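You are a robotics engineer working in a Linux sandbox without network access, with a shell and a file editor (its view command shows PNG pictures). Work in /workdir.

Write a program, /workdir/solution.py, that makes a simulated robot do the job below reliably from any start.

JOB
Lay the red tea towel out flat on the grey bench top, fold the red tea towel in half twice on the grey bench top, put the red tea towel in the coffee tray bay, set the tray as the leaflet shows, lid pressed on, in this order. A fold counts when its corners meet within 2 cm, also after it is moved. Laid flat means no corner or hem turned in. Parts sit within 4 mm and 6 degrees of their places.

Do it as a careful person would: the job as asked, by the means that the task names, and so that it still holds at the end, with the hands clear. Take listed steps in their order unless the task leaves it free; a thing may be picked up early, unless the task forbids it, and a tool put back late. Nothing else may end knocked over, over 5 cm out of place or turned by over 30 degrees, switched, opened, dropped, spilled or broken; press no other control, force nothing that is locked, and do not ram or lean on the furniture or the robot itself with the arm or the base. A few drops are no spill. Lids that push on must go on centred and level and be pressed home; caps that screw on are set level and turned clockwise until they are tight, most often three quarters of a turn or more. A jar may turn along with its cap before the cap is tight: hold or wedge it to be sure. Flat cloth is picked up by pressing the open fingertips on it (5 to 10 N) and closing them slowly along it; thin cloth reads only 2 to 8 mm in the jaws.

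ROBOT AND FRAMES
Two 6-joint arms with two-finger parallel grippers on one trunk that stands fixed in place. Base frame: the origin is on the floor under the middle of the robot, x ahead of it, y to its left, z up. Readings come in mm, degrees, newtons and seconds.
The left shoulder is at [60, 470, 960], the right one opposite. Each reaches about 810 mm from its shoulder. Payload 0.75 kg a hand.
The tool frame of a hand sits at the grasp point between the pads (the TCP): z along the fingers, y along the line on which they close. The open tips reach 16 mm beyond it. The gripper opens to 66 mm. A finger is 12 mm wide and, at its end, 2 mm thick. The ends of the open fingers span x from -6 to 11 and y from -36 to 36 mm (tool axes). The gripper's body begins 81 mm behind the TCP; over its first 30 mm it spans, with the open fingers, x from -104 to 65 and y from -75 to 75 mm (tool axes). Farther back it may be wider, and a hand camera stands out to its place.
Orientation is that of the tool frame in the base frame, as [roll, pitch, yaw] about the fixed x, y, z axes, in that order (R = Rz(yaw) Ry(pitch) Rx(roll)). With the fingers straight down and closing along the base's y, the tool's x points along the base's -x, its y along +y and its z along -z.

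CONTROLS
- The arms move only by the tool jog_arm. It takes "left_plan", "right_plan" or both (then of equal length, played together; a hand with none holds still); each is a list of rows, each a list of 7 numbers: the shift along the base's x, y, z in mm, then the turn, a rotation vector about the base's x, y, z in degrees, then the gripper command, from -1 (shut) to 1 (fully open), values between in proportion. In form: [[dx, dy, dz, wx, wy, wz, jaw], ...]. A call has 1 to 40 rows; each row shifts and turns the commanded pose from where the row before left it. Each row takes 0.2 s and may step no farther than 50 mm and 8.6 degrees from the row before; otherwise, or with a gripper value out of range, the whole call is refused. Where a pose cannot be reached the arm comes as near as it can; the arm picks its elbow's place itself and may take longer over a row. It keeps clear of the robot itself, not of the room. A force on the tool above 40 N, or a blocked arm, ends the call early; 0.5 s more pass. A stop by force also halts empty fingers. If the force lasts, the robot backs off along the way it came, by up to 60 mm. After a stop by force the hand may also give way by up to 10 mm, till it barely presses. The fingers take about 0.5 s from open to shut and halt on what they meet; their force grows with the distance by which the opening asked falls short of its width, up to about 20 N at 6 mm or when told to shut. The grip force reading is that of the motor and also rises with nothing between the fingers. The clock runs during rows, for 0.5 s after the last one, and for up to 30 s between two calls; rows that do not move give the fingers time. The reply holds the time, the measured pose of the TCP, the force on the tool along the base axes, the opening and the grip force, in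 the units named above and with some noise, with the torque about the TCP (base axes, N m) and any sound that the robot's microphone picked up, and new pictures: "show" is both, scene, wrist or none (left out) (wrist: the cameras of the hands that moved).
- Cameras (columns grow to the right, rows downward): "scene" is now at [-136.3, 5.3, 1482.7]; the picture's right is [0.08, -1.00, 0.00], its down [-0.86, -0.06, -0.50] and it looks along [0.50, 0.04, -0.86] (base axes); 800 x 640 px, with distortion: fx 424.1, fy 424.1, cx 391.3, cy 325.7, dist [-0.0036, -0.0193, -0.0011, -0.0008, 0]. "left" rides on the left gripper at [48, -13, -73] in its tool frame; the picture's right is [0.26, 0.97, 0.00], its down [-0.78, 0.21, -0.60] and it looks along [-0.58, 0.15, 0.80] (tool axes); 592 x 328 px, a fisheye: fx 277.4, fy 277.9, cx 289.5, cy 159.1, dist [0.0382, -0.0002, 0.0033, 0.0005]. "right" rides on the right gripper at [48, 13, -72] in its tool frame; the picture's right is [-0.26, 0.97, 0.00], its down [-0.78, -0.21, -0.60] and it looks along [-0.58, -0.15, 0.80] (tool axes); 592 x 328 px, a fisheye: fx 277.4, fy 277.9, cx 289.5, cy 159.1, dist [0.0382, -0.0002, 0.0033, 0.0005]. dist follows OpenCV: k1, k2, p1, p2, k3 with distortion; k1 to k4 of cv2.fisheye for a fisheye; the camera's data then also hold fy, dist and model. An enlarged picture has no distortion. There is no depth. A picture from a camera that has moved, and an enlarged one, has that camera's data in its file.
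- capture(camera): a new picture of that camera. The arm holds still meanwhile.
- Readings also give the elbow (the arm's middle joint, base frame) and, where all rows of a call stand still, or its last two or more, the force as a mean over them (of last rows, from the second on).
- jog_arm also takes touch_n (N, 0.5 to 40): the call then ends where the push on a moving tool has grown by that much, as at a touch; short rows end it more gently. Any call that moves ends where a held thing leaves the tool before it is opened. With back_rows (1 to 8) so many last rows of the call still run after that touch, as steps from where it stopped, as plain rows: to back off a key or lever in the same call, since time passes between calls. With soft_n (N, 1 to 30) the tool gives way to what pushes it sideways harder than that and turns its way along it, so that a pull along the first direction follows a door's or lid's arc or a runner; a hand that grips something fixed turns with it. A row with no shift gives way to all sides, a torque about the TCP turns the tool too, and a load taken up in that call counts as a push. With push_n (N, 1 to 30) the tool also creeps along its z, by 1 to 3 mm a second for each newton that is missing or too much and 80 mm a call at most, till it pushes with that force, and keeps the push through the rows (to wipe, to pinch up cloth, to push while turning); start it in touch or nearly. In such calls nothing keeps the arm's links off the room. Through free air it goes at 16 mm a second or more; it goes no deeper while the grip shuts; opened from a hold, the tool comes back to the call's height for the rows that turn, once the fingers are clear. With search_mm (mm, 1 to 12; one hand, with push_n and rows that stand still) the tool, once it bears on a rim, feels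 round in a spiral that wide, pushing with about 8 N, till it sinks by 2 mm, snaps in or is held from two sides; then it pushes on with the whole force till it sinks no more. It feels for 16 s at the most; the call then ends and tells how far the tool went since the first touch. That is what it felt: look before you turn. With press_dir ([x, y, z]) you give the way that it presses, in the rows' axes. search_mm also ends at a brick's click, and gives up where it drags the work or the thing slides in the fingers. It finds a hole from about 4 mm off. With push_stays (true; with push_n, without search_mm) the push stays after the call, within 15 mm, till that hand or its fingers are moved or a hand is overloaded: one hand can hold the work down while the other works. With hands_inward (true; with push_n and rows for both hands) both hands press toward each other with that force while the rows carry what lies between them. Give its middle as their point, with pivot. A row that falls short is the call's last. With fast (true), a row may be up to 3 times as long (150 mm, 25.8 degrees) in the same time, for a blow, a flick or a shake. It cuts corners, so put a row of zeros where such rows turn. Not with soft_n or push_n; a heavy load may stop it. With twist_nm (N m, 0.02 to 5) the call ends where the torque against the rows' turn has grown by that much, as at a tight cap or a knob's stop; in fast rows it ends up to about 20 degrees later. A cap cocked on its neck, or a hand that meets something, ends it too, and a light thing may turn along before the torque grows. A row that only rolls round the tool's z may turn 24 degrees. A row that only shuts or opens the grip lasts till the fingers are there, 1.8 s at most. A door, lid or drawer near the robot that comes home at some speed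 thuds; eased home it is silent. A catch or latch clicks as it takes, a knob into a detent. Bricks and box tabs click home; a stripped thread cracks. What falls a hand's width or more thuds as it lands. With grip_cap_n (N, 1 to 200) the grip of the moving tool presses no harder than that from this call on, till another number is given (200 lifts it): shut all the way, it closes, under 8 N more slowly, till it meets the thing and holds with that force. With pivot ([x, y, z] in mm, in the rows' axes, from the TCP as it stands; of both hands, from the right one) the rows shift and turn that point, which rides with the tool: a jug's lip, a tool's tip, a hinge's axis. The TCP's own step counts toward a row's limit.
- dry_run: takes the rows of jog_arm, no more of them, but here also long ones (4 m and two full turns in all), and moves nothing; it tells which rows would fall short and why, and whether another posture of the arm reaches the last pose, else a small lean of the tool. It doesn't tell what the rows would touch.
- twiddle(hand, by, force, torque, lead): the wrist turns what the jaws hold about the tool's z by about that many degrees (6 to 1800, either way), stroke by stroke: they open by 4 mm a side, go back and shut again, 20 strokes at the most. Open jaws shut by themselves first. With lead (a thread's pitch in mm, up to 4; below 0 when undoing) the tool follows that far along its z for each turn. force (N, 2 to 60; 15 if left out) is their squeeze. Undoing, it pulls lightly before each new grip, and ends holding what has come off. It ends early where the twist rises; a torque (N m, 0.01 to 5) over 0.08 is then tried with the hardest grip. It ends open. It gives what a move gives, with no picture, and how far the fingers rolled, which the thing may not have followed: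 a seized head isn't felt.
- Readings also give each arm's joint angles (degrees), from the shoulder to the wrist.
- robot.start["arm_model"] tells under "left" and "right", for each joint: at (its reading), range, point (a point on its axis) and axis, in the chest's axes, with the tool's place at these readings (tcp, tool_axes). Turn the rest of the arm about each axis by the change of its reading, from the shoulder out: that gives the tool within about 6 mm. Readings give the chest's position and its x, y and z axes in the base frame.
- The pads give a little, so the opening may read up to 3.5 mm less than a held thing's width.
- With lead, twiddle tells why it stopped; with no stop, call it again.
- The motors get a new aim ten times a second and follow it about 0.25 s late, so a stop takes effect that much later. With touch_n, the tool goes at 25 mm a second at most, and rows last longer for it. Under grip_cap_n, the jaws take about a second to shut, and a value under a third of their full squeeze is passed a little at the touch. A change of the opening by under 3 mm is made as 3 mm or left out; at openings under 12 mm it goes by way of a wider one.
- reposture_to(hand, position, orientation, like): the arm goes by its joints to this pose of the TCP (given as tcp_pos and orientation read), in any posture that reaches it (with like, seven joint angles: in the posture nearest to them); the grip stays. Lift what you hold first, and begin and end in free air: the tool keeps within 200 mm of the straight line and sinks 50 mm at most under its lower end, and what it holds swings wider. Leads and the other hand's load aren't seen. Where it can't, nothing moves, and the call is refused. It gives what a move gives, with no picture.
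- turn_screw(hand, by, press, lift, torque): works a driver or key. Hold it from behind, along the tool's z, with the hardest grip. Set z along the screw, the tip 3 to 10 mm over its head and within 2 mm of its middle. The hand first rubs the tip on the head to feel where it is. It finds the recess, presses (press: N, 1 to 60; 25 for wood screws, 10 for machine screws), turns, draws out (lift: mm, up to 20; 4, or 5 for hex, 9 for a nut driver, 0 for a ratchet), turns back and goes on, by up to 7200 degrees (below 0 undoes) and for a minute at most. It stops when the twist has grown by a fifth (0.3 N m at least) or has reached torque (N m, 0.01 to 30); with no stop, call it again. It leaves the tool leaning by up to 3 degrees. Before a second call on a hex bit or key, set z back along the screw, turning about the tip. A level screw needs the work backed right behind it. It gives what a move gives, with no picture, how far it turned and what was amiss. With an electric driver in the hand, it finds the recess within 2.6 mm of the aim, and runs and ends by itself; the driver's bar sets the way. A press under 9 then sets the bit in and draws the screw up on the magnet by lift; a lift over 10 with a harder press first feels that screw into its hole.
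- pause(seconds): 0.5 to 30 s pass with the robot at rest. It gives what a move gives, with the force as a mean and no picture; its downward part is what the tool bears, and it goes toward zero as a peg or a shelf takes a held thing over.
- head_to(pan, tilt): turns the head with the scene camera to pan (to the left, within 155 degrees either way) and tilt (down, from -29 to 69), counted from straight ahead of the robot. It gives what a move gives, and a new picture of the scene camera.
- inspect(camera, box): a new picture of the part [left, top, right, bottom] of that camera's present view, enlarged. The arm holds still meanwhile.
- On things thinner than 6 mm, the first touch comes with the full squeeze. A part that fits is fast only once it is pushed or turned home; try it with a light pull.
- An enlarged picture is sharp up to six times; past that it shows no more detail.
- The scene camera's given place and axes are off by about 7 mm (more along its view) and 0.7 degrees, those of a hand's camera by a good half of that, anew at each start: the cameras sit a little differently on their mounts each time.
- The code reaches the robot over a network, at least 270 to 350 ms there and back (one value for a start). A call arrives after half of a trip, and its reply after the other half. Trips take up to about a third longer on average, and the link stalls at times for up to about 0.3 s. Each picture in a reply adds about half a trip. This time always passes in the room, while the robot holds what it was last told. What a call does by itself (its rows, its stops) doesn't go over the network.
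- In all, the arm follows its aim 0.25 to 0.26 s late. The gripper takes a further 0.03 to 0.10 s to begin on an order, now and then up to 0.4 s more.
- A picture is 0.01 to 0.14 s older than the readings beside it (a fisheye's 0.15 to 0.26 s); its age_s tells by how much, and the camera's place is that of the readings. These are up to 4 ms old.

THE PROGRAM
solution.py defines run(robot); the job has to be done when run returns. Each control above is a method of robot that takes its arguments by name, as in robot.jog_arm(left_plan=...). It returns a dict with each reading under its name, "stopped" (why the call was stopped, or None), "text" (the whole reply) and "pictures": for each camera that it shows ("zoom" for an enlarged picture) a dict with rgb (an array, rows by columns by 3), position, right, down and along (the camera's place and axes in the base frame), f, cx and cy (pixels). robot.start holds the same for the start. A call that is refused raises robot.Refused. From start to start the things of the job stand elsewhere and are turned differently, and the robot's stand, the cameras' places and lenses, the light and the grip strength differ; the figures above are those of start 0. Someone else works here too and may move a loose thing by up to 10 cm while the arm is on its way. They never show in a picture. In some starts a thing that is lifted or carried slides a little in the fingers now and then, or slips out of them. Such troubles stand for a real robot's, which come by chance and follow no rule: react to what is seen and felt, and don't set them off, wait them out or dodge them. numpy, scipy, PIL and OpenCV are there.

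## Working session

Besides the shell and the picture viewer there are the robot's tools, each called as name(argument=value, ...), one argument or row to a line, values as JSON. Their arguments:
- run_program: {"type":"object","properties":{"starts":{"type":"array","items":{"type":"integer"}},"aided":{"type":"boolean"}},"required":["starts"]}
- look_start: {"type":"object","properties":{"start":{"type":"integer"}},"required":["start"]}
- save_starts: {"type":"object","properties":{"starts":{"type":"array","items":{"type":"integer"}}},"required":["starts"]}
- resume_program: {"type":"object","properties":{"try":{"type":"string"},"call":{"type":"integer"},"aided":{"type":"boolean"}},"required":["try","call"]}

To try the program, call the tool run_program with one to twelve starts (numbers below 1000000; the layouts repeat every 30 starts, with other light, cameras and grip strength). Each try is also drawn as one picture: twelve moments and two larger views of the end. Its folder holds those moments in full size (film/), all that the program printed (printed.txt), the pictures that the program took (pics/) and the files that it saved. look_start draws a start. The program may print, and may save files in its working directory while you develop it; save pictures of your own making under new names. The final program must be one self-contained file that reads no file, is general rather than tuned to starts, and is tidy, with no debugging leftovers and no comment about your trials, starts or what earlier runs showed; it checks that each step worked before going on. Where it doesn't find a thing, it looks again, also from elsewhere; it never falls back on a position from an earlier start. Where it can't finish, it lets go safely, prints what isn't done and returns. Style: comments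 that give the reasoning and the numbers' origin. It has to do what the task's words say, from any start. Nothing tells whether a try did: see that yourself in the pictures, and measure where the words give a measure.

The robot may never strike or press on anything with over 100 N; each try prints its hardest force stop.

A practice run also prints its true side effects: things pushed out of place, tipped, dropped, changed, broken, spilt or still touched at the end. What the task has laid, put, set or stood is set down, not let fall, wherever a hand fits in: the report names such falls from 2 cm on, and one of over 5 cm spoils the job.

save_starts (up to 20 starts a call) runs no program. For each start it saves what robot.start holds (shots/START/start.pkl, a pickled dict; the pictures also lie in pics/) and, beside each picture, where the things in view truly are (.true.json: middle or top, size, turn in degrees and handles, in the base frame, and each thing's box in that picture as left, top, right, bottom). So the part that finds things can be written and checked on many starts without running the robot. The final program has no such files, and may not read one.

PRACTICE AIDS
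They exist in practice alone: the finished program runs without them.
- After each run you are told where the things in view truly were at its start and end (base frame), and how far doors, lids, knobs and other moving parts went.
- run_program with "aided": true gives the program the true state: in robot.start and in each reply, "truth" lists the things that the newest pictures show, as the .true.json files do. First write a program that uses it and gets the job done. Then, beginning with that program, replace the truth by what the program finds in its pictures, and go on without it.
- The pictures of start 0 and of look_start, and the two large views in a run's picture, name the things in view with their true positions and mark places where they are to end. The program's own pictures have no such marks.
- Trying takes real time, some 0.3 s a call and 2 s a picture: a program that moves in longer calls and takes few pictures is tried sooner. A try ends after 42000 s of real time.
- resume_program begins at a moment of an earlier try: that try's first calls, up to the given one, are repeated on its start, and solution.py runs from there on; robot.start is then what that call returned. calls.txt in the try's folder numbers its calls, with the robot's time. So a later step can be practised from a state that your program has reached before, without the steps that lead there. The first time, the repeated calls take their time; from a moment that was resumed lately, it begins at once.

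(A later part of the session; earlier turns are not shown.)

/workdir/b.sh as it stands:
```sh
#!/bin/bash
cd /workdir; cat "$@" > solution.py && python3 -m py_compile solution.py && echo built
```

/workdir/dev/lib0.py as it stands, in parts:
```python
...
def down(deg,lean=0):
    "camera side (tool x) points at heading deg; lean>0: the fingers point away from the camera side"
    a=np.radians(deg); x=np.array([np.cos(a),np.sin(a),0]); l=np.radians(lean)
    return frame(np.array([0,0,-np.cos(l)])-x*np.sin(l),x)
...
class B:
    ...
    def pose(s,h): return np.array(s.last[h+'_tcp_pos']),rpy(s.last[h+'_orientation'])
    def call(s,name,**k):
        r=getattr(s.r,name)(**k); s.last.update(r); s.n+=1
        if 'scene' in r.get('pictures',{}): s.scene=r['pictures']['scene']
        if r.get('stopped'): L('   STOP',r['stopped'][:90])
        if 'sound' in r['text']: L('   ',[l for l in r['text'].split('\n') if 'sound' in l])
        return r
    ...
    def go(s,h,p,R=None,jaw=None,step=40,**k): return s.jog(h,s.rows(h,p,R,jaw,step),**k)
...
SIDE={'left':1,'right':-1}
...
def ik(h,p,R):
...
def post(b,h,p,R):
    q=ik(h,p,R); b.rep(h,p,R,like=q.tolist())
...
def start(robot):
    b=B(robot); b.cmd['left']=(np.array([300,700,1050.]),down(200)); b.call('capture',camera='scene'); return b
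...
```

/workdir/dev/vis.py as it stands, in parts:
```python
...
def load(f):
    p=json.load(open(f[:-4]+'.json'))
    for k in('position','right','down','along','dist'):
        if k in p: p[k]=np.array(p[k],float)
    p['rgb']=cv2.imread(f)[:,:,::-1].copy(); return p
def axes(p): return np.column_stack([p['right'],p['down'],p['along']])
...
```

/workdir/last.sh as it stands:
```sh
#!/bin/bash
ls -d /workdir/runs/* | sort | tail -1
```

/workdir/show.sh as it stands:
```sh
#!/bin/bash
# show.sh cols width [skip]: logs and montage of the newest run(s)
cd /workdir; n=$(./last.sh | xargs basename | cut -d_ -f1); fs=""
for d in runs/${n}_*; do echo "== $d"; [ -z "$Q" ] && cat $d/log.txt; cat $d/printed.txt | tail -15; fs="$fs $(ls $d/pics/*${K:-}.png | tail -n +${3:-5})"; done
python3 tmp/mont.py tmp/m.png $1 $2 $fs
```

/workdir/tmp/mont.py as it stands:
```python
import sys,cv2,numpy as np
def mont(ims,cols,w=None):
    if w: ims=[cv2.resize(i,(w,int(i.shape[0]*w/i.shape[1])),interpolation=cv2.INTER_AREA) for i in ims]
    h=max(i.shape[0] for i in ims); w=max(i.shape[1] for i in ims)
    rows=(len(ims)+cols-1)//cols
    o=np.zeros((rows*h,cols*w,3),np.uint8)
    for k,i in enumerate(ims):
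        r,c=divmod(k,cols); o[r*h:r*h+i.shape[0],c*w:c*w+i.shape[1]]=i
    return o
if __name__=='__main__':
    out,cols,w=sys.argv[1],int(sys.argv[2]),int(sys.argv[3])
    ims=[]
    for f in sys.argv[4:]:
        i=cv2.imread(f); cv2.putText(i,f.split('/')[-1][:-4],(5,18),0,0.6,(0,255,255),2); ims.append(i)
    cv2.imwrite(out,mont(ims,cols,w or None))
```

View /workdir/tmp/m.png

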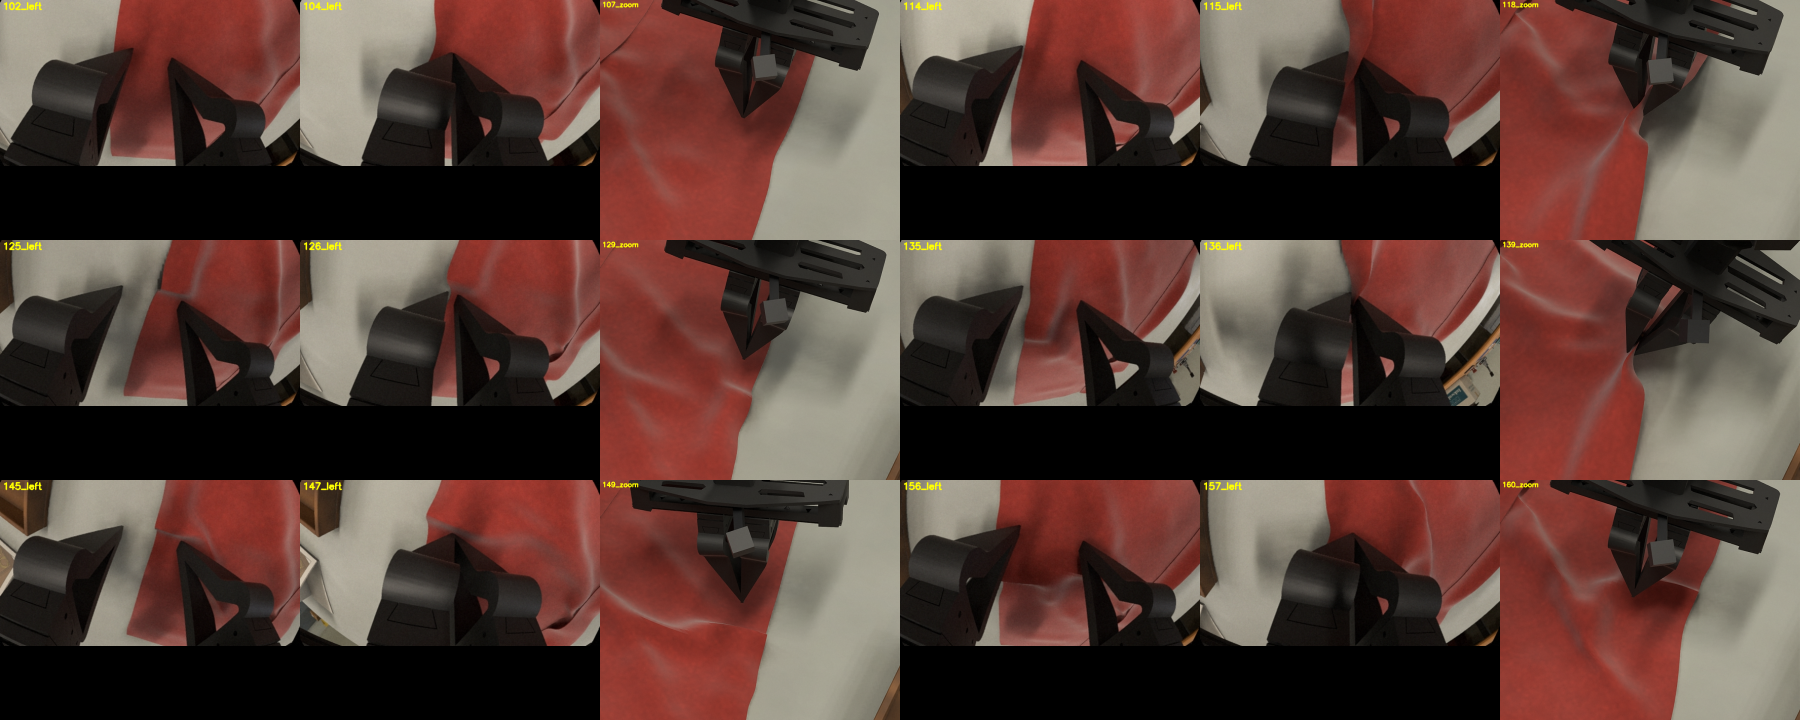

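```bash
cd /workdir
cat > dev/e.py <<'E'
def run(robot):
    b=B(robot); rng=np.random.default_rng(1); D=[]
    for h,ps in (('left',[([300,300,900],180),([530,620,880],90),([450,250,870],240)]),('right',[([400,-150,930],180),([400,-450,950],200)])):
        for p,hd in ps:
            p=np.array(p,float); R=down(hd); post(b,h,p,R)
            for i in range(26):
                s=[40,20,8,4][i%4] if i>5 else 40
                c=b.cmd[h][0]+rng.normal(size=3)*s*0.6; c=p+np.clip(c-p,-45,45)
                Rc=Rot.from_rotvec(rng.normal(size=3)*s*0.06,degrees=True).as_matrix()@(R if s==40 else b.cmd[h][1])
                b.go(h,c,Rc,step=20)
                D.append((h,p,ik(h,*b.cmd[h]),ik(h,*b.pose(h)),b.last[h+'_joint angles'],b.cmd[h][0],b.pose(h)[0],b.last[h+'_ft_force']))
                if i%9==8:
                    b.call('pause',seconds=1); D.append((h,p,ik(h,*b.cmd[h]),ik(h,*b.pose(h)),b.last[h+'_joint angles'],b.cmd[h][0],b.pose(h)[0],b.last[h+'_ft_force']))
        p=[300,600*SIDE[h],1050]; post(b,h,p,down(180))
    pickle.dump(D,open('d.pkl','wb'))
E
./b.sh dev/lib0.py dev/e.py
```

```text
built
```

run_program(
  starts=[2,3],
  aided=true,
)

```text
start 2: the program ran to its end; ended at 184 s after 147 calls; force stops 0; side effects: none; picture: runs/018_start2/film.png
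truly, at the start (base frame, mm): red tea towel middle [332.0, 327.0, 761.0], its own corners [[353.0, 397.0, 743.0], [428.0, 305.0, 763.0], [341.0, 194.0, 741.0], [248.0, 415.0, 741.0]], 26% lying open; grey bench top top [575.0, 10.0, 740.0], turned -90.0 degrees; coffee tray bay top [395.0, -17.0, 745.0], turned -90.0 degrees; espresso cup middle [280.0, -345.0, 777.0], turned -94.0 degrees; espresso cup middle [364.0, -351.0, 777.0], turned -94.0 degrees; espresso cup middle [275.0, -429.0, 777.0], turned -94.0 degrees; espresso cup middle [345.0, -438.0, 777.0], turned 4.0 degrees; sugar pot middle [448.0, -356.0, 779.0], turned -94.0 degrees; milk flask middle [535.0, -395.0, 786.0], turned 73.0 degrees; sugar pot lid middle [455.0, -427.0, 762.0], turned 178.0 degrees; coffee tray middle [395.0, -100.0, 755.0], turned -90.0 degrees; crockery board middle [397.0, -395.0, 744.0], turned -94.0 degrees; leaflet middle [705.0, -180.0, 873.0], turned -90.0 degrees
truly, at the end (base frame, mm): red tea towel middle [332.0, 327.0, 761.0], its own corners [[353.0, 397.0, 743.0], [428.0, 305.0, 763.0], [341.0, 194.0, 741.0], [248.0, 415.0, 741.0]], 26% lying open; grey bench top top [575.0, 10.0, 740.0], turned -90.0 degrees; coffee tray bay top [395.0, -17.0, 745.0], turned -90.0 degrees; espresso cup middle [280.0, -345.0, 777.0], turned -94.0 degrees; espresso cup middle [364.0, -351.0, 777.0], turned -94.0 degrees; espresso cup middle [275.0, -429.0, 777.0], turned -94.0 degrees; espresso cup middle [345.0, -438.0, 777.0], turned 4.0 degrees; sugar pot middle [448.0, -356.0, 779.0], turned -94.0 degrees; milk flask middle [535.0, -395.0, 786.0], turned 73.0 degrees; sugar pot lid middle [455.0, -427.0, 762.0], turned 178.0 degrees; crockery board middle [397.0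, -395.0, 744.0], turned -94.0 degrees

start 3: the program ran to its end; ended at 189 s after 147 calls; force stops 0; side effects: none; picture: runs/018_start3/film.png
truly, at the start (base frame, mm): red tea towel middle [438.0, 255.0, 762.0], its own corners [[495.0, 318.0, 759.0], [527.0, 190.0, 765.0], [367.0, 120.0, 741.0], [398.0, 354.0, 742.0]], 29% lying open; grey bench top top [625.0, -40.0, 740.0], turned -90.0 degrees; coffee tray bay top [445.0, -67.0, 745.0], turned -90.0 degrees; espresso cup middle [338.0, -392.0, 777.0], turned -92.0 degrees; espresso cup middle [422.0, -396.0, 777.0], turned -92.0 degrees; espresso cup middle [337.0, -486.0, 777.0], turned -120.0 degrees; espresso cup middle [419.0, -480.0, 777.0], turned -92.0 degrees; sugar pot middle [506.0, -399.0, 779.0], turned -92.0 degrees; milk flask middle [600.0, -443.0, 786.0], turned -97.0 degrees; sugar pot lid middle [503.0, -483.0, 762.0], turned -92.0 degrees; coffee tray middle [445.0, -150.0, 755.0], turned -90.0 degrees; crockery board middle [456.0, -439.0, 744.0], turned -92.0 degrees; leaflet middle [759.0, -237.0, 873.0], turned -91.0 degrees
truly, at the end (base frame, mm): red tea towel middle [437.0, 257.0, 761.0], its own corners [[493.0, 326.0, 754.0], [527.0, 189.0, 766.0], [368.0, 120.0, 741.0], [397.0, 354.0, 741.0]], 31% lying open; grey bench top top [625.0, -40.0, 740.0], turned -90.0 degrees; coffee tray bay top [445.0, -67.0, 745.0], turned -90.0 degrees; espresso cup middle [338.0, -392.0, 777.0], turned -92.0 degrees; espresso cup middle [422.0, -396.0, 777.0], turned -92.0 degrees; espresso cup middle [337.0, -486.0, 777.0], turned -120.0 degrees; espresso cup middle [419.0, -480.0, 777.0], turned -92.0 degrees; sugar pot middle [506.0, -399.0, 779.0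], turned -92.0 degrees; milk flask middle [600.0, -443.0, 786.0], turned -97.0 degrees; sugar pot lid middle [503.0, -483.0, 762.0], turned -92.0 degrees; crockery board middle [456.0, -439.0, 744.0], turned -92.0 degrees
```

```bash
cd /workdir && cat > tmp/db.py <<'E'
import pickle,numpy as np,glob,cv2
np.set_printoptions(precision=2,suppress=True,linewidth=170)
for f in sorted(glob.glob('runs/018_*/d.pkl')):
    D=pickle.load(open(f,'rb')); print(f)
    keys=[]
    for d in D:
        k=(d[0],tuple(d[1]))
        if k not in keys: keys.append(k)
    for k in keys:
        E=[d for d in D if (d[0],tuple(d[1]))==k]
        c=np.array([d[2] for d in E]); m=np.array([d[3] for d in E]); o=(c-m)[1:]; dm=np.diff(m,axis=0)
        s=k[0]+str(np.array(k[1]))
        for j in (0,1,3,4,5,6):
            P=o[dm[:,j]>0.4,j]; N=o[dm[:,j]<-0.4,j]
            s+=' | %+.2f(%.2f) %+.2f(%.2f)'%(P.mean(),P.std(),N.mean(),N.std())
        print(s)
E=[d for d in D if (d[0],tuple(d[1]))==keys[2]]
for a,d in zip(E,E[1:]): print((d[2]-d[3])[[0,1,3,4,5,6]],(d[3]-a[3])[[0,1,3,4,5,6]],np.array(d[7]))
E
python3 tmp/db.py 2>/dev/null
```

```text
runs/018_start2/d.pkl
left[300. 300. 900.] | +0.38(0.06) -0.30(0.09) | -0.13(0.12) -1.17(0.19) | +0.01(0.13) -0.91(0.32) | +0.26(0.19) -0.29(0.15) | +0.15(0.19) -0.19(0.13) | +0.36(0.24) -0.41(0.22)
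left[530. 620. 880.] | +0.24(0.06) -0.25(0.15) | -0.28(0.06) -1.79(0.11) | -0.12(0.21) -1.17(0.18) | +0.30(0.15) -0.33(0.21) | +0.29(0.17) -0.11(0.22) | +0.49(0.03) -0.25(0.26)
left[450. 250. 870.] | +0.20(0.10) -0.21(0.06) | -0.26(0.07) -1.65(0.07) | -0.01(0.10) -1.10(0.11) | +0.18(0.10) -0.19(0.15) | +0.26(0.19) -0.16(0.14) | +0.39(0.30) -0.38(0.16)
right[ 400. -150.  930.] | +0.21(0.07) -0.25(0.13) | -0.42(0.17) -1.93(0.15) | -0.03(0.20) -1.26(0.37) | +0.21(0.09) -0.16(0.15) | +0.31(0.20) -0.18(0.24) | +0.40(0.17) -0.37(0.19)
right[ 400. -450.  950.] | +0.31(0.12) -0.21(0.12) | -0.18(0.11) -1.17(0.15) | +0.06(0.14) -1.00(0.11) | +0.15(0.12) -0.22(0.12) | +0.08(0.19) -0.15(0.20) | +0.39(0.33) -0.21(0.20)
runs/018_start3/d.pkl
left[300. 300. 900.] | +0.49(0.13) -0.19(0.13) | +0.05(0.24) -1.20(0.18) | +0.18(0.30) -1.24(0.32) | +0.19(0.16) -0.22(0.14) | +0.02(0.17) -0.24(0.25) | +0.39(0.27) -0.19(0.29)
left[530. 620. 880.] | +0.24(0.06) -0.33(0.06) | -0.44(0.18) -1.74(0.23) | -0.05(0.35) -1.13(0.33) | +0.27(0.21) -0.21(0.16) | +0.20(0.16) -0.07(0.18) | +0.31(0.22) -0.26(0.19)
left[450. 250. 870.] | +0.36(0.17) -0.32(0.24) | -0.27(0.21) -1.66(0.25) | +0.16(0.33) -1.05(0.36) | +0.16(0.18) -0.08(0.06) | +0.20(0.31) -0.09(0.26) | +0.20(0.21) -0.26(0.25)
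right[ 400. -150.  930.] | +0.32(0.04) -0.26(0.06) | -0.44(0.14) -2.07(0.23) | +0.17(0.26) -1.06(0.32) | +0.18(0.15) -0.25(0.15) | +0.07(0.35) -0.39(0.21) | +0.39(0.26) -0.44(0.23)
right[ 400. -450.  950.] | +0.39(0.23) -0.27(0.24) | -0.16(0.07) -1.20(0.25) | +0.07(0.15) -0.68(0.20) | +0.12(0.09) -0.22(0.11) | +0.06(0.14) -0.34(0.22) | +0.46(0.24) -0.20(0.29)
[-0.57 -1.35 -0.16  0.3  -0.15 -0.67] [-1.92 -6.76 10.98  1.84 -4.32 -3.79] [ 4.1 -3.3 -1.2]
[ 0.17 -0.21 -0.87 -0.17 -0.02  0.52] [ 2.51  4.03 -2.67 -0.27 -0.55  5.68] [-4.7  3.2  1.3]
[-0.56 -0.28 -0.91  0.27 -0.05 -0.71] [-3.09  2.96 -7.43  4.18  5.67 -7.38] [-5.3  3.5  0.6]
[-0.48 -0.6   0.34 -0.17 -0.33  0.17] [-2.81  0.55  3.78 -6.04 -6.76  1.51] [ 1.8 -1.5  1.7]
[ 0.57 -1.97  0.58 -0.05 -0.1   0.06] [ 2.18 -0.97  2.64  0.7   2.13 -0.51] [ 5.3 -3.2 -2.3]
[-0.18 -1.9   0.54  0.11 -0.31  0.03] [-0.02 -0.76  1.22  0.96 -0.35 -1.22] [ 5.  -3.4 -2.2]
[-0.36 -1.64 -0.26  0.35 -0.08 -0.41] [-0.02 -0.16  0.15  0.11  0.31 -0.09] [ 2.  -1.6 -3. ]
[-0.45 -0.89  0.08 -0.01 -0.46  0.11] [-4.05  0.1  -0.15  0.57 -1.44 -0.12] [-1.3  1.   0.8]
[-0.45 -0.92  0.1  -0.01 -0.46  0.12] [-0.01  0.02 -0.02 -0.   -0.01 -0.01] [-1.   1.   1.1]
[ 0.36 -0.23 -1.23 -0.01  0.55 -0.16] [ 0.34  2.25 -5.06  0.34  5.13 -0.76] [-4.5  2.5  1.3]
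[-0.42 -0.6   0.07  0.25 -0.02 -0.31] [-0.14  0.17  0.35  0.48 -0.89 -0.73] [ 1.6 -1.5  1.1]
[-0.34 -0.83  0.1   0.    0.03  0.05] [ 0.01 -0.03  0.35 -0.13 -0.03  0.19] [ 2.1 -1.2  0.3]
[ 0.43 -1.39 -0.13 -0.06 -0.08  0.08] [ 2.42 -2.13  5.03 -3.   -2.3   1.63] [ 5.4 -3.5 -2.2]
[ 0.02 -1.15 -0.6  -0.02 -0.03 -0.28] [-1.32 -0.04  0.11 -0.04 -0.35 -3.4 ] [ 1.4 -1.3 -1. ]
[ 0.21 -1.26 -0.3  -0.44 -0.29  0.32] [-0.08 -0.07  0.01 -0.38 -0.28 -0.24] [ 2.5 -0.9 -1.6]
[-0.1  -1.42 -0.03 -0.23  0.07  0.06] [ 0.06 -0.02  0.06 -0.23 -0.25  0.11] [ 4.8 -2.  -1.7]
[ 0.14 -0.28 -0.77  0.   -0.59  0.15] [ 1.14  2.4  -5.46 -1.02 -0.2   4.95] [-4.9  3.8  1. ]
[-0.21 -1.68 -0.19  0.06  0.42 -0.12] [-0.86 -2.26  3.29  1.59 -0.74 -1.79] [ 4.8 -3.5 -2.5]
[-0.17 -1.67 -0.21 -0.06  0.32 -0.1 ] [-0.04 -0.01  0.02  0.12  0.1  -0.02] [ 4.6 -2.9 -1.7]
[-0.08 -1.49 -0.25 -0.17  0.45 -0.02] [ 0.01 -0.05  0.04 -0.13  0.   -0.01] [ 5.7 -3.  -1.6]
[-0.1  -0.89 -1.34 -0.02  0.5  -0.28] [ 0.01 -0.06  0.   -0.03  0.86  0.03] [-3.   1.2 -0.8]
[-0.38  0.16 -1.44  0.51  0.15 -0.38] [ -4.31   5.71 -10.72   4.09   5.59  -6.01] [-6.5  1.1  0.8]
[ 0.5  -0.23  0.12  0.24 -0.33  0.39] [ 0.78  0.35 -0.19  1.85 -0.09  1.66] [ 1.  -0.5  1.3]
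[-0.05 -0.46 -0.75 -0.09 -0.09  0.64] [ 0.06  0.91 -0.36  0.48  0.66  0.25] [-6.8  2.9  0.3]
[-0.1  -0.51 -0.6  -0.05 -0.39  0.5 ] [ 0.01  0.29 -0.59 -0.01  0.31  0.04] [-6.4  1.7  0.6]
[-0.32 -0.44 -0.84 -0.09 -0.04 -0.13] [-0.3   1.24 -2.33 -5.54  4.5   0.4 ] [-6.2  3.1  1. ]
[ 0.1  -0.12 -1.72 -0.14  0.69 -0.09] [-1.2   2.88 -4.69 -0.33  1.77 -0.97] [-7.2  2.2  0.9]
```

```bash
cd /workdir
python3 - <<'E'
import pickle,numpy as np
for s in (0,1,7,18,33):
    d=pickle.load(open(f'/workdir/shots/{s}/start.pkl','rb'))
    m=d['arm_model']
    print(s,d['chest position'],d['chest axes'],d['head pan, tilt'],d['left_tcp_pos'],d['right_tcp_pos'])
print(m['left']); print([k for k in d]); print({k:(v if k!='rgb' else v.shape) for k,v in d['pictures']['left'].items()})
E
```

```text
0 [-0.0, 0.0, 960.1] [[1.0, 0.0, 0.0], [0.0, 1.0, 0.0], [0.0, 0.0, 1.0]] [4.3, 59.8] [373.7, 303.8, 1013.9] [386.2, -628.3, 1030.5]
1 [0.0, 0.1, 960.0] [[1.0, 0.0, 0.0], [0.0, 1.0, 0.0], [0.0, 0.0, 1.0]] [1.4, 38.3] [273.4, 94.6, 1076.6] [316.9, -156.4, 1046.3]
7 [-0.1, -0.0, 959.7] [[1.0, 0.0, 0.0], [0.0, 1.0, 0.0], [0.0, 0.0, 1.0]] [-2.0, 58.8] [338.0, 101.8, 999.5] [355.6, -218.6, 1005.3]
18 [-0.1, 0.0, 959.9] [[1.0, 0.0, 0.0], [0.0, 1.0, 0.0], [0.0, 0.0, 1.0]] [1.4, 58.8] [275.2, 91.7, 1053.6] [335.2, -110.0, 1038.3]
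33 [-0.2, 0.1, 960.0] [[1.0, 0.0, 0.0], [0.0, 1.0, 0.0], [0.0, 0.0, 1.0]] [-2.4, 43.9] [270.2, 104.5, 1068.0] [420.1, -251.7, 1010.7]
{'at': [60.08, 13.41, 0.0, 70.92, 0.04, 96.99, 59.83], 'range': [[-175.0, 175.0], [-104.0, 70.0], [0.0, 0.0], [2.0, 178.0], [-175.0, 175.0], [-105.0, 126.0], [-175.0, 175.0]], 'point': [[60.0, 470.0, -48.0], [60.0, 470.0, 0.0], [60.0, 470.0, 0.0], [123.6, 359.5, 278.0], [222.8, 187.0, 297.8], [272.5, 100.8, 307.7], [271.2, 102.8, 202.9]], 'axis': [[0.0, 0.0, -1.0], [0.8667, 0.4987, 0.0], [0.0, 0.0, 0.0], [0.8667, 0.4987, 0.0], [-0.4963, 0.8625, -0.0988], [0.8668, 0.4987, -0.0007], [0.0121, -0.0196, 0.9997]], 'slides': [False, False, False, False, False, False, False], 'tcp': [270.1, 104.7, 108.0], 'tool_axes': [[-0.9999, 0.0036, 0.0114], [0.0038, 0.9998, 0.0195], [-0.0113, 0.0196, -0.9997]]}
['stopped', 'text', 'clock', 'left_tcp_pos', 'left_orientation', 'left_ft_force', 'left_torque', 'left_gripper_width', 'left_grasp_force', 'left_joint angles', 'left_elbow', 'right_tcp_pos', 'right_orientation', 'right_ft_force', 'right_torque', 'right_gripper_width', 'right_grasp_force', 'right_joint angles', 'right_elbow', 'chest position', 'chest axes', 'head pan, tilt', 'pictures', 'arm_model']
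{'position': array([ 222.6,   91. , 1140.4]), 'right': array([-0.253 ,  0.9672,  0.022 ]), 'down': array([0.7827, 0.1912, 0.5923]), 'along': array([ 0.5687,  0.167 , -0.8054]), 'f': 277.4, 'cx': 289.5, 'cy': 159.1, 'fy': 277.9, 'dist': array([ 0.0382, -0.0002,  0.0033,  0.0005]), 'model': 'fisheye', 'age_s': 0.209, 'rgb': (328, 592, 3)}
```

```bash
cd /workdir && cat > dev/core.py <<'E'
import warnings

import cv2
import numpy as np
from scipy import ndimage
from scipy.optimize import least_squares
from scipy.spatial.transform import Rotation

# ---------------------------------------------------------------------------
# Geometry (mm, degrees, base frame)
# ---------------------------------------------------------------------------

UP = np.array([0.0, 0.0, 1.0])


def vec(*a):
    return np.array(a, float)


def unit(v):
    v = np.asarray(v, float)
    return v / (np.linalg.norm(v) + 1e-12)


def flat(v):
    return vec(v[0], v[1], 0)


def at_height(p, z):
    return vec(p[0], p[1], z)


def dist(a, b):
    """Distance as seen from above."""
    return float(np.hypot(a[0] - b[0], a[1] - b[1]))


def heading(v):
    return float(np.degrees(np.arctan2(v[1], v[0])))


def toward(deg):
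    return vec(np.cos(np.radians(deg)), np.sin(np.radians(deg)), 0)


def wrap(deg):
    return (deg + 180) % 360 - 180


def turn(axis, deg):
    return Rotation.from_rotvec(unit(axis) * deg, degrees=True).as_matrix()


def about_y(deg):
    return turn([0, 1, 0], deg)


def about_z(deg):
    return turn(UP, deg)


def rotation_vector(R):
    return Rotation.from_matrix(R).as_rotvec(degrees=True)


def between(R0, R1, t):
    return Rotation.from_rotvec(rotation_vector(R1 @ R0.T) * t, degrees=True).as_matrix() @ R0


def down(camera_side):
    """Fingers straight down, the hand camera (tool x) toward the given heading."""
    return about_z(camera_side + 180) @ about_y(180)


def leaning(R, way, deg):
    """R with the fingertips swung toward the horizontal direction `way`."""
    return turn(np.cross(flat(way), UP), deg) @ R


# ---------------------------------------------------------------------------
# Cameras
# ---------------------------------------------------------------------------

class View:
    """One picture with the geometry of the camera that took it."""

    def __init__(self, pic):
        self.rgb = np.ascontiguousarray(pic["rgb"])
        self.position = np.array(pic["position"], float)
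        self.axes = np.column_stack([pic["right"], pic["down"], pic["along"]]).astype(float)
        self.f = vec(pic["f"], pic.get("fy", pic["f"]))
        self.centre = vec(pic["cx"], pic["cy"])
        self.k = np.array(pic.get("dist", np.zeros(5)), float)
        self.fisheye = pic.get("model") == "fisheye"

    def _bend(self, xy):
        x, y = xy[..., 0], xy[..., 1]
        k1, k2, p1, p2, k3 = self.k
        r2 = x * x + y * y
        s = 1 + r2 * (k1 + r2 * (k2 + r2 * k3))
        return np.stack([x * s + 2 * p1 * x * y + p2 * (r2 + 2 * x * x),
                         y * s + p1 * (r2 + 2 * y * y) + 2 * p2 * x * y], -1)

    def _spread(self, t):
        return 1 + sum(k * t ** (2 * i + 2) for i, k in enumerate(self.k))

    def pixel(self, points):
        d = (np.asarray(points, float) - self.position) @ self.axes
        if self.fisheye:
            r = np.hypot(d[..., 0], d[..., 1]) + 1e-9
            t = np.arctan2(r, d[..., 2])
            xy = d[..., :2] * (t * self._spread(t) / r)[..., None]
        else:
            xy = self._bend(d[..., :2] / np.maximum(d[..., 2:], 1e-3))
        return self.centre + self.f * xy

    def ray(self, uv):
        seen = (np.asarray(uv, float) - self.centre) / self.f
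        if self.fisheye:
            r = np.linalg.norm(seen, axis=-1, keepdims=True) + 1e-9
            t = r
            for _ in range(6):
                t = r / self._spread(t)
            d = np.concatenate([seen / r * np.sin(t), np.cos(t)], -1)
        else:
            xy = seen
            for _ in range(6):
                xy = xy + seen - self._bend(xy)
            d = np.concatenate([xy, np.ones_like(xy[..., :1])], -1)
            d /= np.linalg.norm(d, axis=-1, keepdims=True)
        return d @ self.axes.T

    def on_level(self, uv, z):
        d = self.ray(uv)
        return self.position + d * ((z - self.position[2]) / np.minimum(d[..., 2], -1e-3))[..., None]


# ---------------------------------------------------------------------------
# Arms
# ---------------------------------------------------------------------------

# Link lengths and the upper arm's crank, as robot.start["arm_model"] gives them.
UPPER_ARM, FOREARM, HAND, CRANK = 305.9, 300.0, 200.0, 11.31
TIP = 16.0          # the fingertips reach this far beyond the TCP
FULL_WIDTH = 66.0
# Half the play that friction leaves between aim and reading in waist, shoulder and elbow.
PLAY = vec(0.25, 0.58, 0.48)


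class Arm:
    """One arm. Every move is planned from the measured pose, with the joints' play taken up."""

    def __init__(self, bot, name):
        self.bot, self.name = bot, name
        self.side = 1 if name == "left" else -1
        self.shoulder = vec(60, 470 * self.side, 960)
        self.slack = np.zeros(3)    # the side of its play on which each joint rests, -1 to 1
        self.jaw = 1.0 if self.width > 30 else -1.0

    p = property(lambda self: np.array(self.bot.now[self.name + "_tcp_pos"], float))
    R = property(lambda self: Rotation.from_euler("xyz", self.bot.now[self.name + "_orientation"], degrees=True).as_matrix())
    width = property(lambda self: self.bot.now[self.name + "_gripper_width"])
    force = property(lambda self: np.array(self.bot.now[self.name + "_ft_force"], float))

    def bearing(self, p):
        return heading(np.asarray(p) - self.shoulder)

    def radial(self, p, pitch):
        """The tool in the arm's own vertical plane: pitch 0 is level, 90 straight down."""
        return about_z(self.bearing(p)) @ about_y(90 + pitch)

    def joints(self, p, R):
        """Waist, shoulder, elbow, forearm roll, wrist pitch and wrist roll for a pose."""
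        w = p - HAND * R[:, 2] - self.shoulder
        d = min(np.linalg.norm(w), UPPER_ARM + FOREARM - 0.01)
        lift = np.degrees(np.arccos((UPPER_ARM ** 2 + d * d - FOREARM ** 2) / (2 * UPPER_ARM * d)))
        bend = np.degrees(np.arccos((d * d - UPPER_ARM ** 2 - FOREARM ** 2) / (2 * UPPER_ARM * FOREARM)))
        waist = heading(w)
        shoulder = np.degrees(np.arctan2(np.hypot(w[0], w[1]), w[2])) - lift - CRANK
        M = (about_z(waist) @ about_y(shoulder + bend + CRANK)).T @ R
        pitch, roll = np.degrees(np.arccos(np.clip(M[2, 2], -1, 1))), heading(M[:, 2])
        if abs(roll) > 90:
            pitch, roll = -pitch, wrap(roll + 180)
        N = (about_z(roll) @ about_y(pitch)).T @ M
        return vec(waist, shoulder, bend + CRANK, roll, pitch, heading(N[:, 0]))

    def pose(self, q):
        waist = about_z(q[0])
        fore = waist @ about_y(q[1] + q[2])
        R = fore @ about_z(q[3]) @ about_y(q[4]) @ about_z(q[5])
        upper = waist @ about_y(q[1] + CRANK)
        return self.shoulder + UPPER_ARM * upper[:, 2] + FOREARM * fore[:, 2] + HAND * R[:, 2], R

    def reaches(self, p, R):
        """True with a few degrees in hand at the shoulder (70), elbow and wrist (126, 175) limits."""
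        q = self.joints(p, R)
        return q[1] < 65 and q[2] > 30 and -100 < q[4] < 121 and abs(q[5]) < 168

    def _aim(self, p, R, slack):
        """The command that brings the arm to rest at a pose, given its sag and its play."""
        q = self.joints(p, R)
        q[:3] += vec(0, -0.0022 * dist(p, self.shoulder), -0.5) + PLAY * slack
        return self.pose(q)

    def aims(self, way):
        """Commands for the present pose and for each (p, R) of a way."""
        p0, R0 = self.p, self.R
        out = [self._aim(p0, R0, self.slack)]
        for p, R in way:
            p, R = np.asarray(p, float), R0 if R is None else R
            t = 1 - min(1.0, 15 / (np.linalg.norm(p - p0) + 1e-6))
            change = (self.joints(p, R) - self.joints(p0 + (p - p0) * t, between(R0, R, t)))[:3]
            self.slack = np.where(np.abs(change) > 0.09, np.sign(change), self.slack)
            out.append(self._aim(p, R, self.slack))
            p0, R0 = p, R
        return out

    def move(self, *way, **how):
        return self.bot.move({self: way}, **how)

    def go(self, p, R=None, **how):
        return self.move((p, R), **how)

    def settle(self, p, R, within=1.5, tries=4, **how):
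        """Go to a pose and correct until the reading agrees with it."""
        for _ in range(tries):
            self.go(p, R, **how)
            if np.linalg.norm(self.p - p) < within:
                break

    def grip(self, width):
        self.jaw = jaw_for(width)
        return self.bot.call("jog_arm", **{self.name + "_plan": [[0, 0, 0, 0, 0, 0, self.jaw]]})

    def swing(self, p, R):
        """A long move by the joints, ending in the posture that joints() describes."""
        before, q = self.joints(self.p, self.R), self.joints(p, R)
        self.slack = np.sign(q - before)[:3]
        p, R = self._aim(p, R, self.slack)
        with warnings.catch_warnings():
            warnings.simplefilter("ignore")     # a level tool has no unique roll and yaw; either does
            rpy = Rotation.from_matrix(R).as_euler("xyz", degrees=True)
        s = -self.side
        like = [s * q[0], q[1], 0, q[2], s * q[3], q[4], s * q[5]]
        self.bot.call("reposture_to", hand=self.name, position=p.tolist(), orientation=rpy.tolist(),
                      like=[float(a) for a in like])

    def look(self):
        return View(self.bot.call("capture", camera=self.name)["pictures"][self.name])


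def jaw_for(width):
    return float(np.clip(2 * width / FULL_WIDTH - 1, -1, 1))


class Bot:
    """The robot with its latest readings."""

    def __init__(self, robot):
        self.robot = robot
        self.now = dict(robot.start)
        self.scene = View(robot.start["pictures"]["scene"]) if "scene" in robot.start.get("pictures", {}) else None
        self.left, self.right = Arm(self, "left"), Arm(self, "right")

    def call(self, control, **arguments):
        reply = getattr(self.robot, control)(**arguments)
        self.now.update(reply)
        if "scene" in reply.get("pictures", {}):
            self.scene = View(reply["pictures"]["scene"])
        return reply

    def move(self, ways, step=35, twist=7.5, width=None, **options):
        """Move one arm or both in step through their waypoints; `step` is mm per 0.2 s row."""
        aims = {arm: arm.aims(way) for arm, way in ways.items()}
        plans = {arm: [] for arm in ways}
        for i in range(len(next(iter(ways.values())))):
            legs = {arm: np.concatenate([a[i + 1][0] - a[i][0], rotation_vector(a[i + 1][1] @ a[i][1].T)])
                    for arm, a in aims.items()}
            n = int(np.ceil(max(max(np.linalg.norm(leg[:3]) / step, np.linalg.norm(leg[3:]) / twist, 1)
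                                for leg in legs.values())))
            for arm, leg in legs.items():
                if width is not None:
                    arm.jaw = jaw_for(width)
                plans[arm] += [(leg / n).tolist() + [arm.jaw]] * n
        for first in range(0, len(next(iter(plans.values()))), 40):
            reply = self.call("jog_arm", **{arm.name + "_plan": rows[first:first + 40] for arm, rows in plans.items()},
                              **options)
            if reply["stopped"]:
                break
        return reply

    def zoom(self, point, size):
        """An enlarged picture, `size` scene pixels wide, around a point."""
        rows, columns = self.scene.rgb.shape[:2]
        half = np.minimum(vec(size, 0.8 * size), vec(columns, rows)) / 2
        middle = np.clip(self.scene.pixel(point), half, vec(columns, rows) - half)
        box = [int(a) for a in (*(middle - half), *(middle + half))]
        return View(self.call("inspect", camera="scene", box=box)["pictures"]["zoom"])


E
cat > dev/dbg.py <<'E'
import pickle
np.set_printoptions(precision=1,suppress=True,linewidth=170)
_f=open('log.txt','w'); _n=[0]
def L(*a): print(*a,file=_f,flush=True)
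_call=Bot.call
def _c(self,control,**k):
    r=_call(self,control,**k); _n[0]+=1
    if r.get('stopped'): L('   STOP',_n[0],r['stopped'][:100])
    for l in r['text'].split('\n'):
        if 'sound' in l or 'short' in l: L('   ',_n[0],l[:140])
    return r
Bot.call=_c
def st(a,tag=''): L(_n[0],tag,a.bot.now['clock'],a.name[0],'p',a.p,'F',a.force,'w',a.width,a.bot.now[a.name+'_grasp_force'])
def towel(b):
    t=[x for x in b.now.get('truth',[]) if x['name']=='red tea towel']
    return t[0] if t else None
def pt(b,tag=''):
    t=towel(b); L(_n[0],tag,'towel',t and (np.array(t['own_corners']).astype(int).tolist(),t['top_z'],t['lies_open']))
def corners(b): return np.array(towel(b)['own_corners'],float)
E
cat > dev/e.py <<'E'
def scoop_pose(a,d,lean):
    hd=min((heading(d)+90,heading(d)-90),key=lambda h:abs(wrap(h-a.bearing(a.p)-180)))
    return leaning(down(hd),d,lean)
def tcp_for(tip,R,d,W):
    "TCP that puts the lower fingertip at tip"
    y=R[:,1]*np.sign(R[:,1]@d)
    return tip-TIP*R[:,2]+y*W/2
def scoop(b,c,d,lean,W,out=12,depth=18,press=6,show=None):
    a=b.left; R=scoop_pose(a,d,lean); c=at_height(c,741); sh={'show':show} if show else {}
    a.move((at_height(a.p,max(a.p[2],850)),None),(tcp_for(c-d*out+UP*70,R,d,W),R),(tcp_for(c-d*out+UP*20,R,d,W),R),width=W)
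    a.go(tcp_for(c-d*out+UP*8,R,d,W),R); st(a,'hover')
    a.go(tcp_for(c-d*out-UP*press,R,d,W),R,step=6,**sh); st(a,'down')
    y=R[:,1]*np.sign(R[:,1]@d)
    b.call('jog_arm',left_plan=[[*((d*(out+depth))/6).tolist(),0,0,0,a.jaw]]*6,**sh); st(a,'slid')
    b.call('jog_arm',left_plan=[[*((-y*W/2)/5).tolist(),0,0,0,float(j)] for j in np.linspace(a.jaw,-1,6)[1:]]+[[0,0,0,0,0,0,-1]],**sh); a.jaw=-1; st(a,'shut')
    return R
def run(robot):
    b=Bot(robot); a=b.left; b.call('capture',camera='scene')
    for t,lean,W,press in ((.55,15,24,6),(.4,30,24,6),(.55,42,24,6),(.4,20,24,14),(1.02,20,24,6),(0.06,30,24,6)):
        C=corners(b); c=C[0]*(1-t)+C[1]*t; e=unit(flat(C[1]-C[0])); d=vec(-e[1],e[0],0)
        if t>1: continue
        L('---',lean,W,press,c)
        R=scoop(b,c,d,lean,W,press=press,show='wrist'); g=a.p
        a.go(g+d*10+UP*50,R,step=15); st(a,'lift'); b.zoom(g,110)
        a.go(g-d*3+UP*3,R,step=15); a.grip(24); a.move((g-d*35+UP*6,R),(g-d*35+UP*90,R),step=15); pt(b)
    a.grip(66)
E
./b.sh dev/core.py dev/dbg.py dev/e.py; sed -n '71p' runs/014_start2/calls.txt
```

```text
built
71 143.6 s jog_arm
```

resume_program(
  try="runs/014_start2",
  call=71,
  aided=true,
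)

```text
start 2: the program ran to its end; ended at 233 s after 52 calls; force stops 0; side effects: none; picture: runs/019_start2/film.png
truly, at the start (base frame, mm): red tea towel middle [332.0, 327.0, 761.0], its own corners [[353.0, 397.0, 743.0], [428.0, 305.0, 763.0], [341.0, 194.0, 741.0], [248.0, 415.0, 741.0]], 26% lying open; grey bench top top [575.0, 10.0, 740.0], turned -90.0 degrees; coffee tray bay top [395.0, -17.0, 745.0], turned -90.0 degrees; espresso cup middle [280.0, -345.0, 777.0], turned -94.0 degrees; espresso cup middle [364.0, -351.0, 777.0], turned -94.0 degrees; espresso cup middle [275.0, -429.0, 777.0], turned -94.0 degrees; espresso cup middle [345.0, -438.0, 777.0], turned 4.0 degrees; sugar pot middle [448.0, -356.0, 779.0], turned -94.0 degrees; milk flask middle [535.0, -395.0, 786.0], turned 73.0 degrees; sugar pot lid middle [455.0, -427.0, 762.0], turned 178.0 degrees; coffee tray middle [395.0, -100.0, 755.0], turned -90.0 degrees; crockery board middle [397.0, -395.0, 744.0], turned -94.0 degrees; leaflet middle [705.0, -180.0, 873.0], turned -90.0 degrees
truly, at the end (base frame, mm): red tea towel middle [429.0, 324.0, 743.0], its own corners [[269.0, 145.0, 741.0], [645.0, 253.0, 743.0], [611.0, 398.0, 742.0], [222.0, 364.0, 745.0]], 79% lying open; grey bench top top [575.0, 10.0, 740.0], turned -90.0 degrees; coffee tray bay top [395.0, -16.0, 745.0], turned -90.0 degrees; espresso cup middle [280.0, -345.0, 777.0], turned -94.0 degrees; espresso cup middle [364.0, -351.0, 777.0], turned -94.0 degrees; espresso cup middle [275.0, -429.0, 777.0], turned -94.0 degrees; espresso cup middle [345.0, -438.0, 777.0], turned 4.0 degrees; sugar pot middle [448.0, -356.0, 779.0], turned -94.0 degrees; milk flask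 middle [535.0, -395.0, 786.0], turned 73.0 degrees; sugar pot lid middle [455.0, -427.0, 762.0], turned 178.0 degrees; coffee tray middle [395.0, -100.0, 755.0], turned -90.0 degrees; crockery board middle [397.0, -395.0, 744.0], turned -94.0 degrees
```

```bash
cd /workdir && ./show.sh 4 400 2
```

```text
== runs/019_start2
--- 15 24 6 [469.5 238.2 742.1]
3 hover 150.0 l p [471.8 233.2 767.5] F [-4.8  3.7  1.7] w 23.8 0.1
4 down 151.6 l p [472.2 232.2 759.2] F [ 2.7 -2.6 11.3] w 22.8 0.0
5 slid 153.8 l p [466.4 252.4 759.3] F [ 3.6 -5.9  9.5] w 23.8 0.0
6 shut 156.0 l p [466.1 253.7 755.5] F [-6.1  3.4 12.6] w 0.0 20.2
7 lift 158.0 l p [467.  264.3 797.4] F [ 5.1 -3.4 -2.3] w 0.0 19.8
11  towel ([[258, 203, 741], [638, 265, 743], [621, 415, 742], [232, 427, 745]], 762.0, 0.77)
--- 30 24 6 [410.  227.8 741.8]
13 hover 167.4 l p [412.9 218.8 768.9] F [-2.5  3.   2.2] w 24.1 0.0
14 down 168.8 l p [412.7 218.5 758.4] F [-5.3  5.2  7.7] w 23.1 0.0
15 slid 171.0 l p [406.8 230.1 758.7] F [ 5.5 -9.7  4.7] w 24.1 0.4
16 shut 173.2 l p [410.  238.2 751.7] F [-5.2  4.8  7.1] w 0.0 21.4
17 lift 175.1 l p [407.3 248.3 796. ] F [ 4.3 -4.1 -3.1] w 0.0 21.5
21  towel ([[261, 175, 741], [646, 254, 743], [617, 399, 742], [231, 398, 746]], 763.0, 0.79)
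--- 42 24 6 [472.8 218.4 742.1]
    23 left hand out of reach, approached as far as the arm can: row 1 (row 1: joint 2 at its end (1 is at the shoulder); short by 9.0 mm and 0.0 d
23 hover 184.2 l p [477.3 206.  779.7] F [-2.6  2.9  1.7] w 24.1 0.0
    24 left hand out of reach, approached as far as the arm can: row 2 (row 2: joint 2 at its end (1 is at the shoulder); short by 5.0 mm and 0.0 d
24 down 185.4 l p [476.3 205.9 774.9] F [0.5 0.3 1.7] w 24.1 0.0
25 slid 187.6 l p [463.6 234.8 760.2] F [ 8.4 -7.  -4.5] w 24.1 0.0
26 shut 189.8 l p [469.8 228.5 762.3] F [-7.2  5.6  2.3] w 0.0 21.3
27 lift 191.7 l p [465.8 239.4 807.7] F [ 6.9 -5.  -3.6] w 0.0 20.7
    31 left hand out of reach, approached as far as the arm can: row 2 (row 2: joint 2 at its end (1 is at the shoulder); short by 12.0 mm and 0.0 
31  towel ([[261, 175, 741], [644, 252, 743], [617, 400, 742], [231, 398, 746]], 762.0, 0.78)
--- 20 24 14 [414.2 205.8 741.8]
33 hover 199.8 l p [415.1 200.1 766.7] F [-0.2  0.4  0.4] w 24.1 0.1
34 down 201.4 l p [419.9 195.3 758.9] F [-5.9  5.2 15. ] w 22.8 0.0
35 slid 203.6 l p [415.4 210.3 759.1] F [ 3.7 -5.7 11.8] w 23.8 0.1
36 shut 205.9 l p [415.2 212.7 754.8] F [-6.6  4.6 16. ] w 0.0 20.9
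37 lift 207.7 l p [411.2 227.2 791.8] F [ 4.3 -4.1 -1.9] w 0.0 21.2
41  towel ([[263, 174, 741], [646, 254, 743], [617, 400, 742], [230, 396, 745]], 762.0, 0.79)
--- 30 24 6 [286.  178.8 741.1]
43 hover 217.2 l p [290.5 168.4 768.8] F [-1.7  4.3  2.6] w 24.1 0.0
44 down 218.8 l p [290.1 168.3 759.1] F [ 2.3 -1.2  9.5] w 23.4 0.1
45 slid 221.1 l p [281.7 184.7 759.2] F [  5.4 -11.9   9.7] w 24.5 0.9
46 shut 223.3 l p [279.2 190.8 752.1] F [-3.7  3.  12.8] w 0.0 19.1
47 lift 225.1 l p [281.6 198.  796.1] F [ 2.1 -4.1 -3.4] w 0.0 19.2
51  towel ([[269, 145, 741], [645, 253, 743], [611, 398, 742], [222, 364, 745]], 761.0, 0.79)
```

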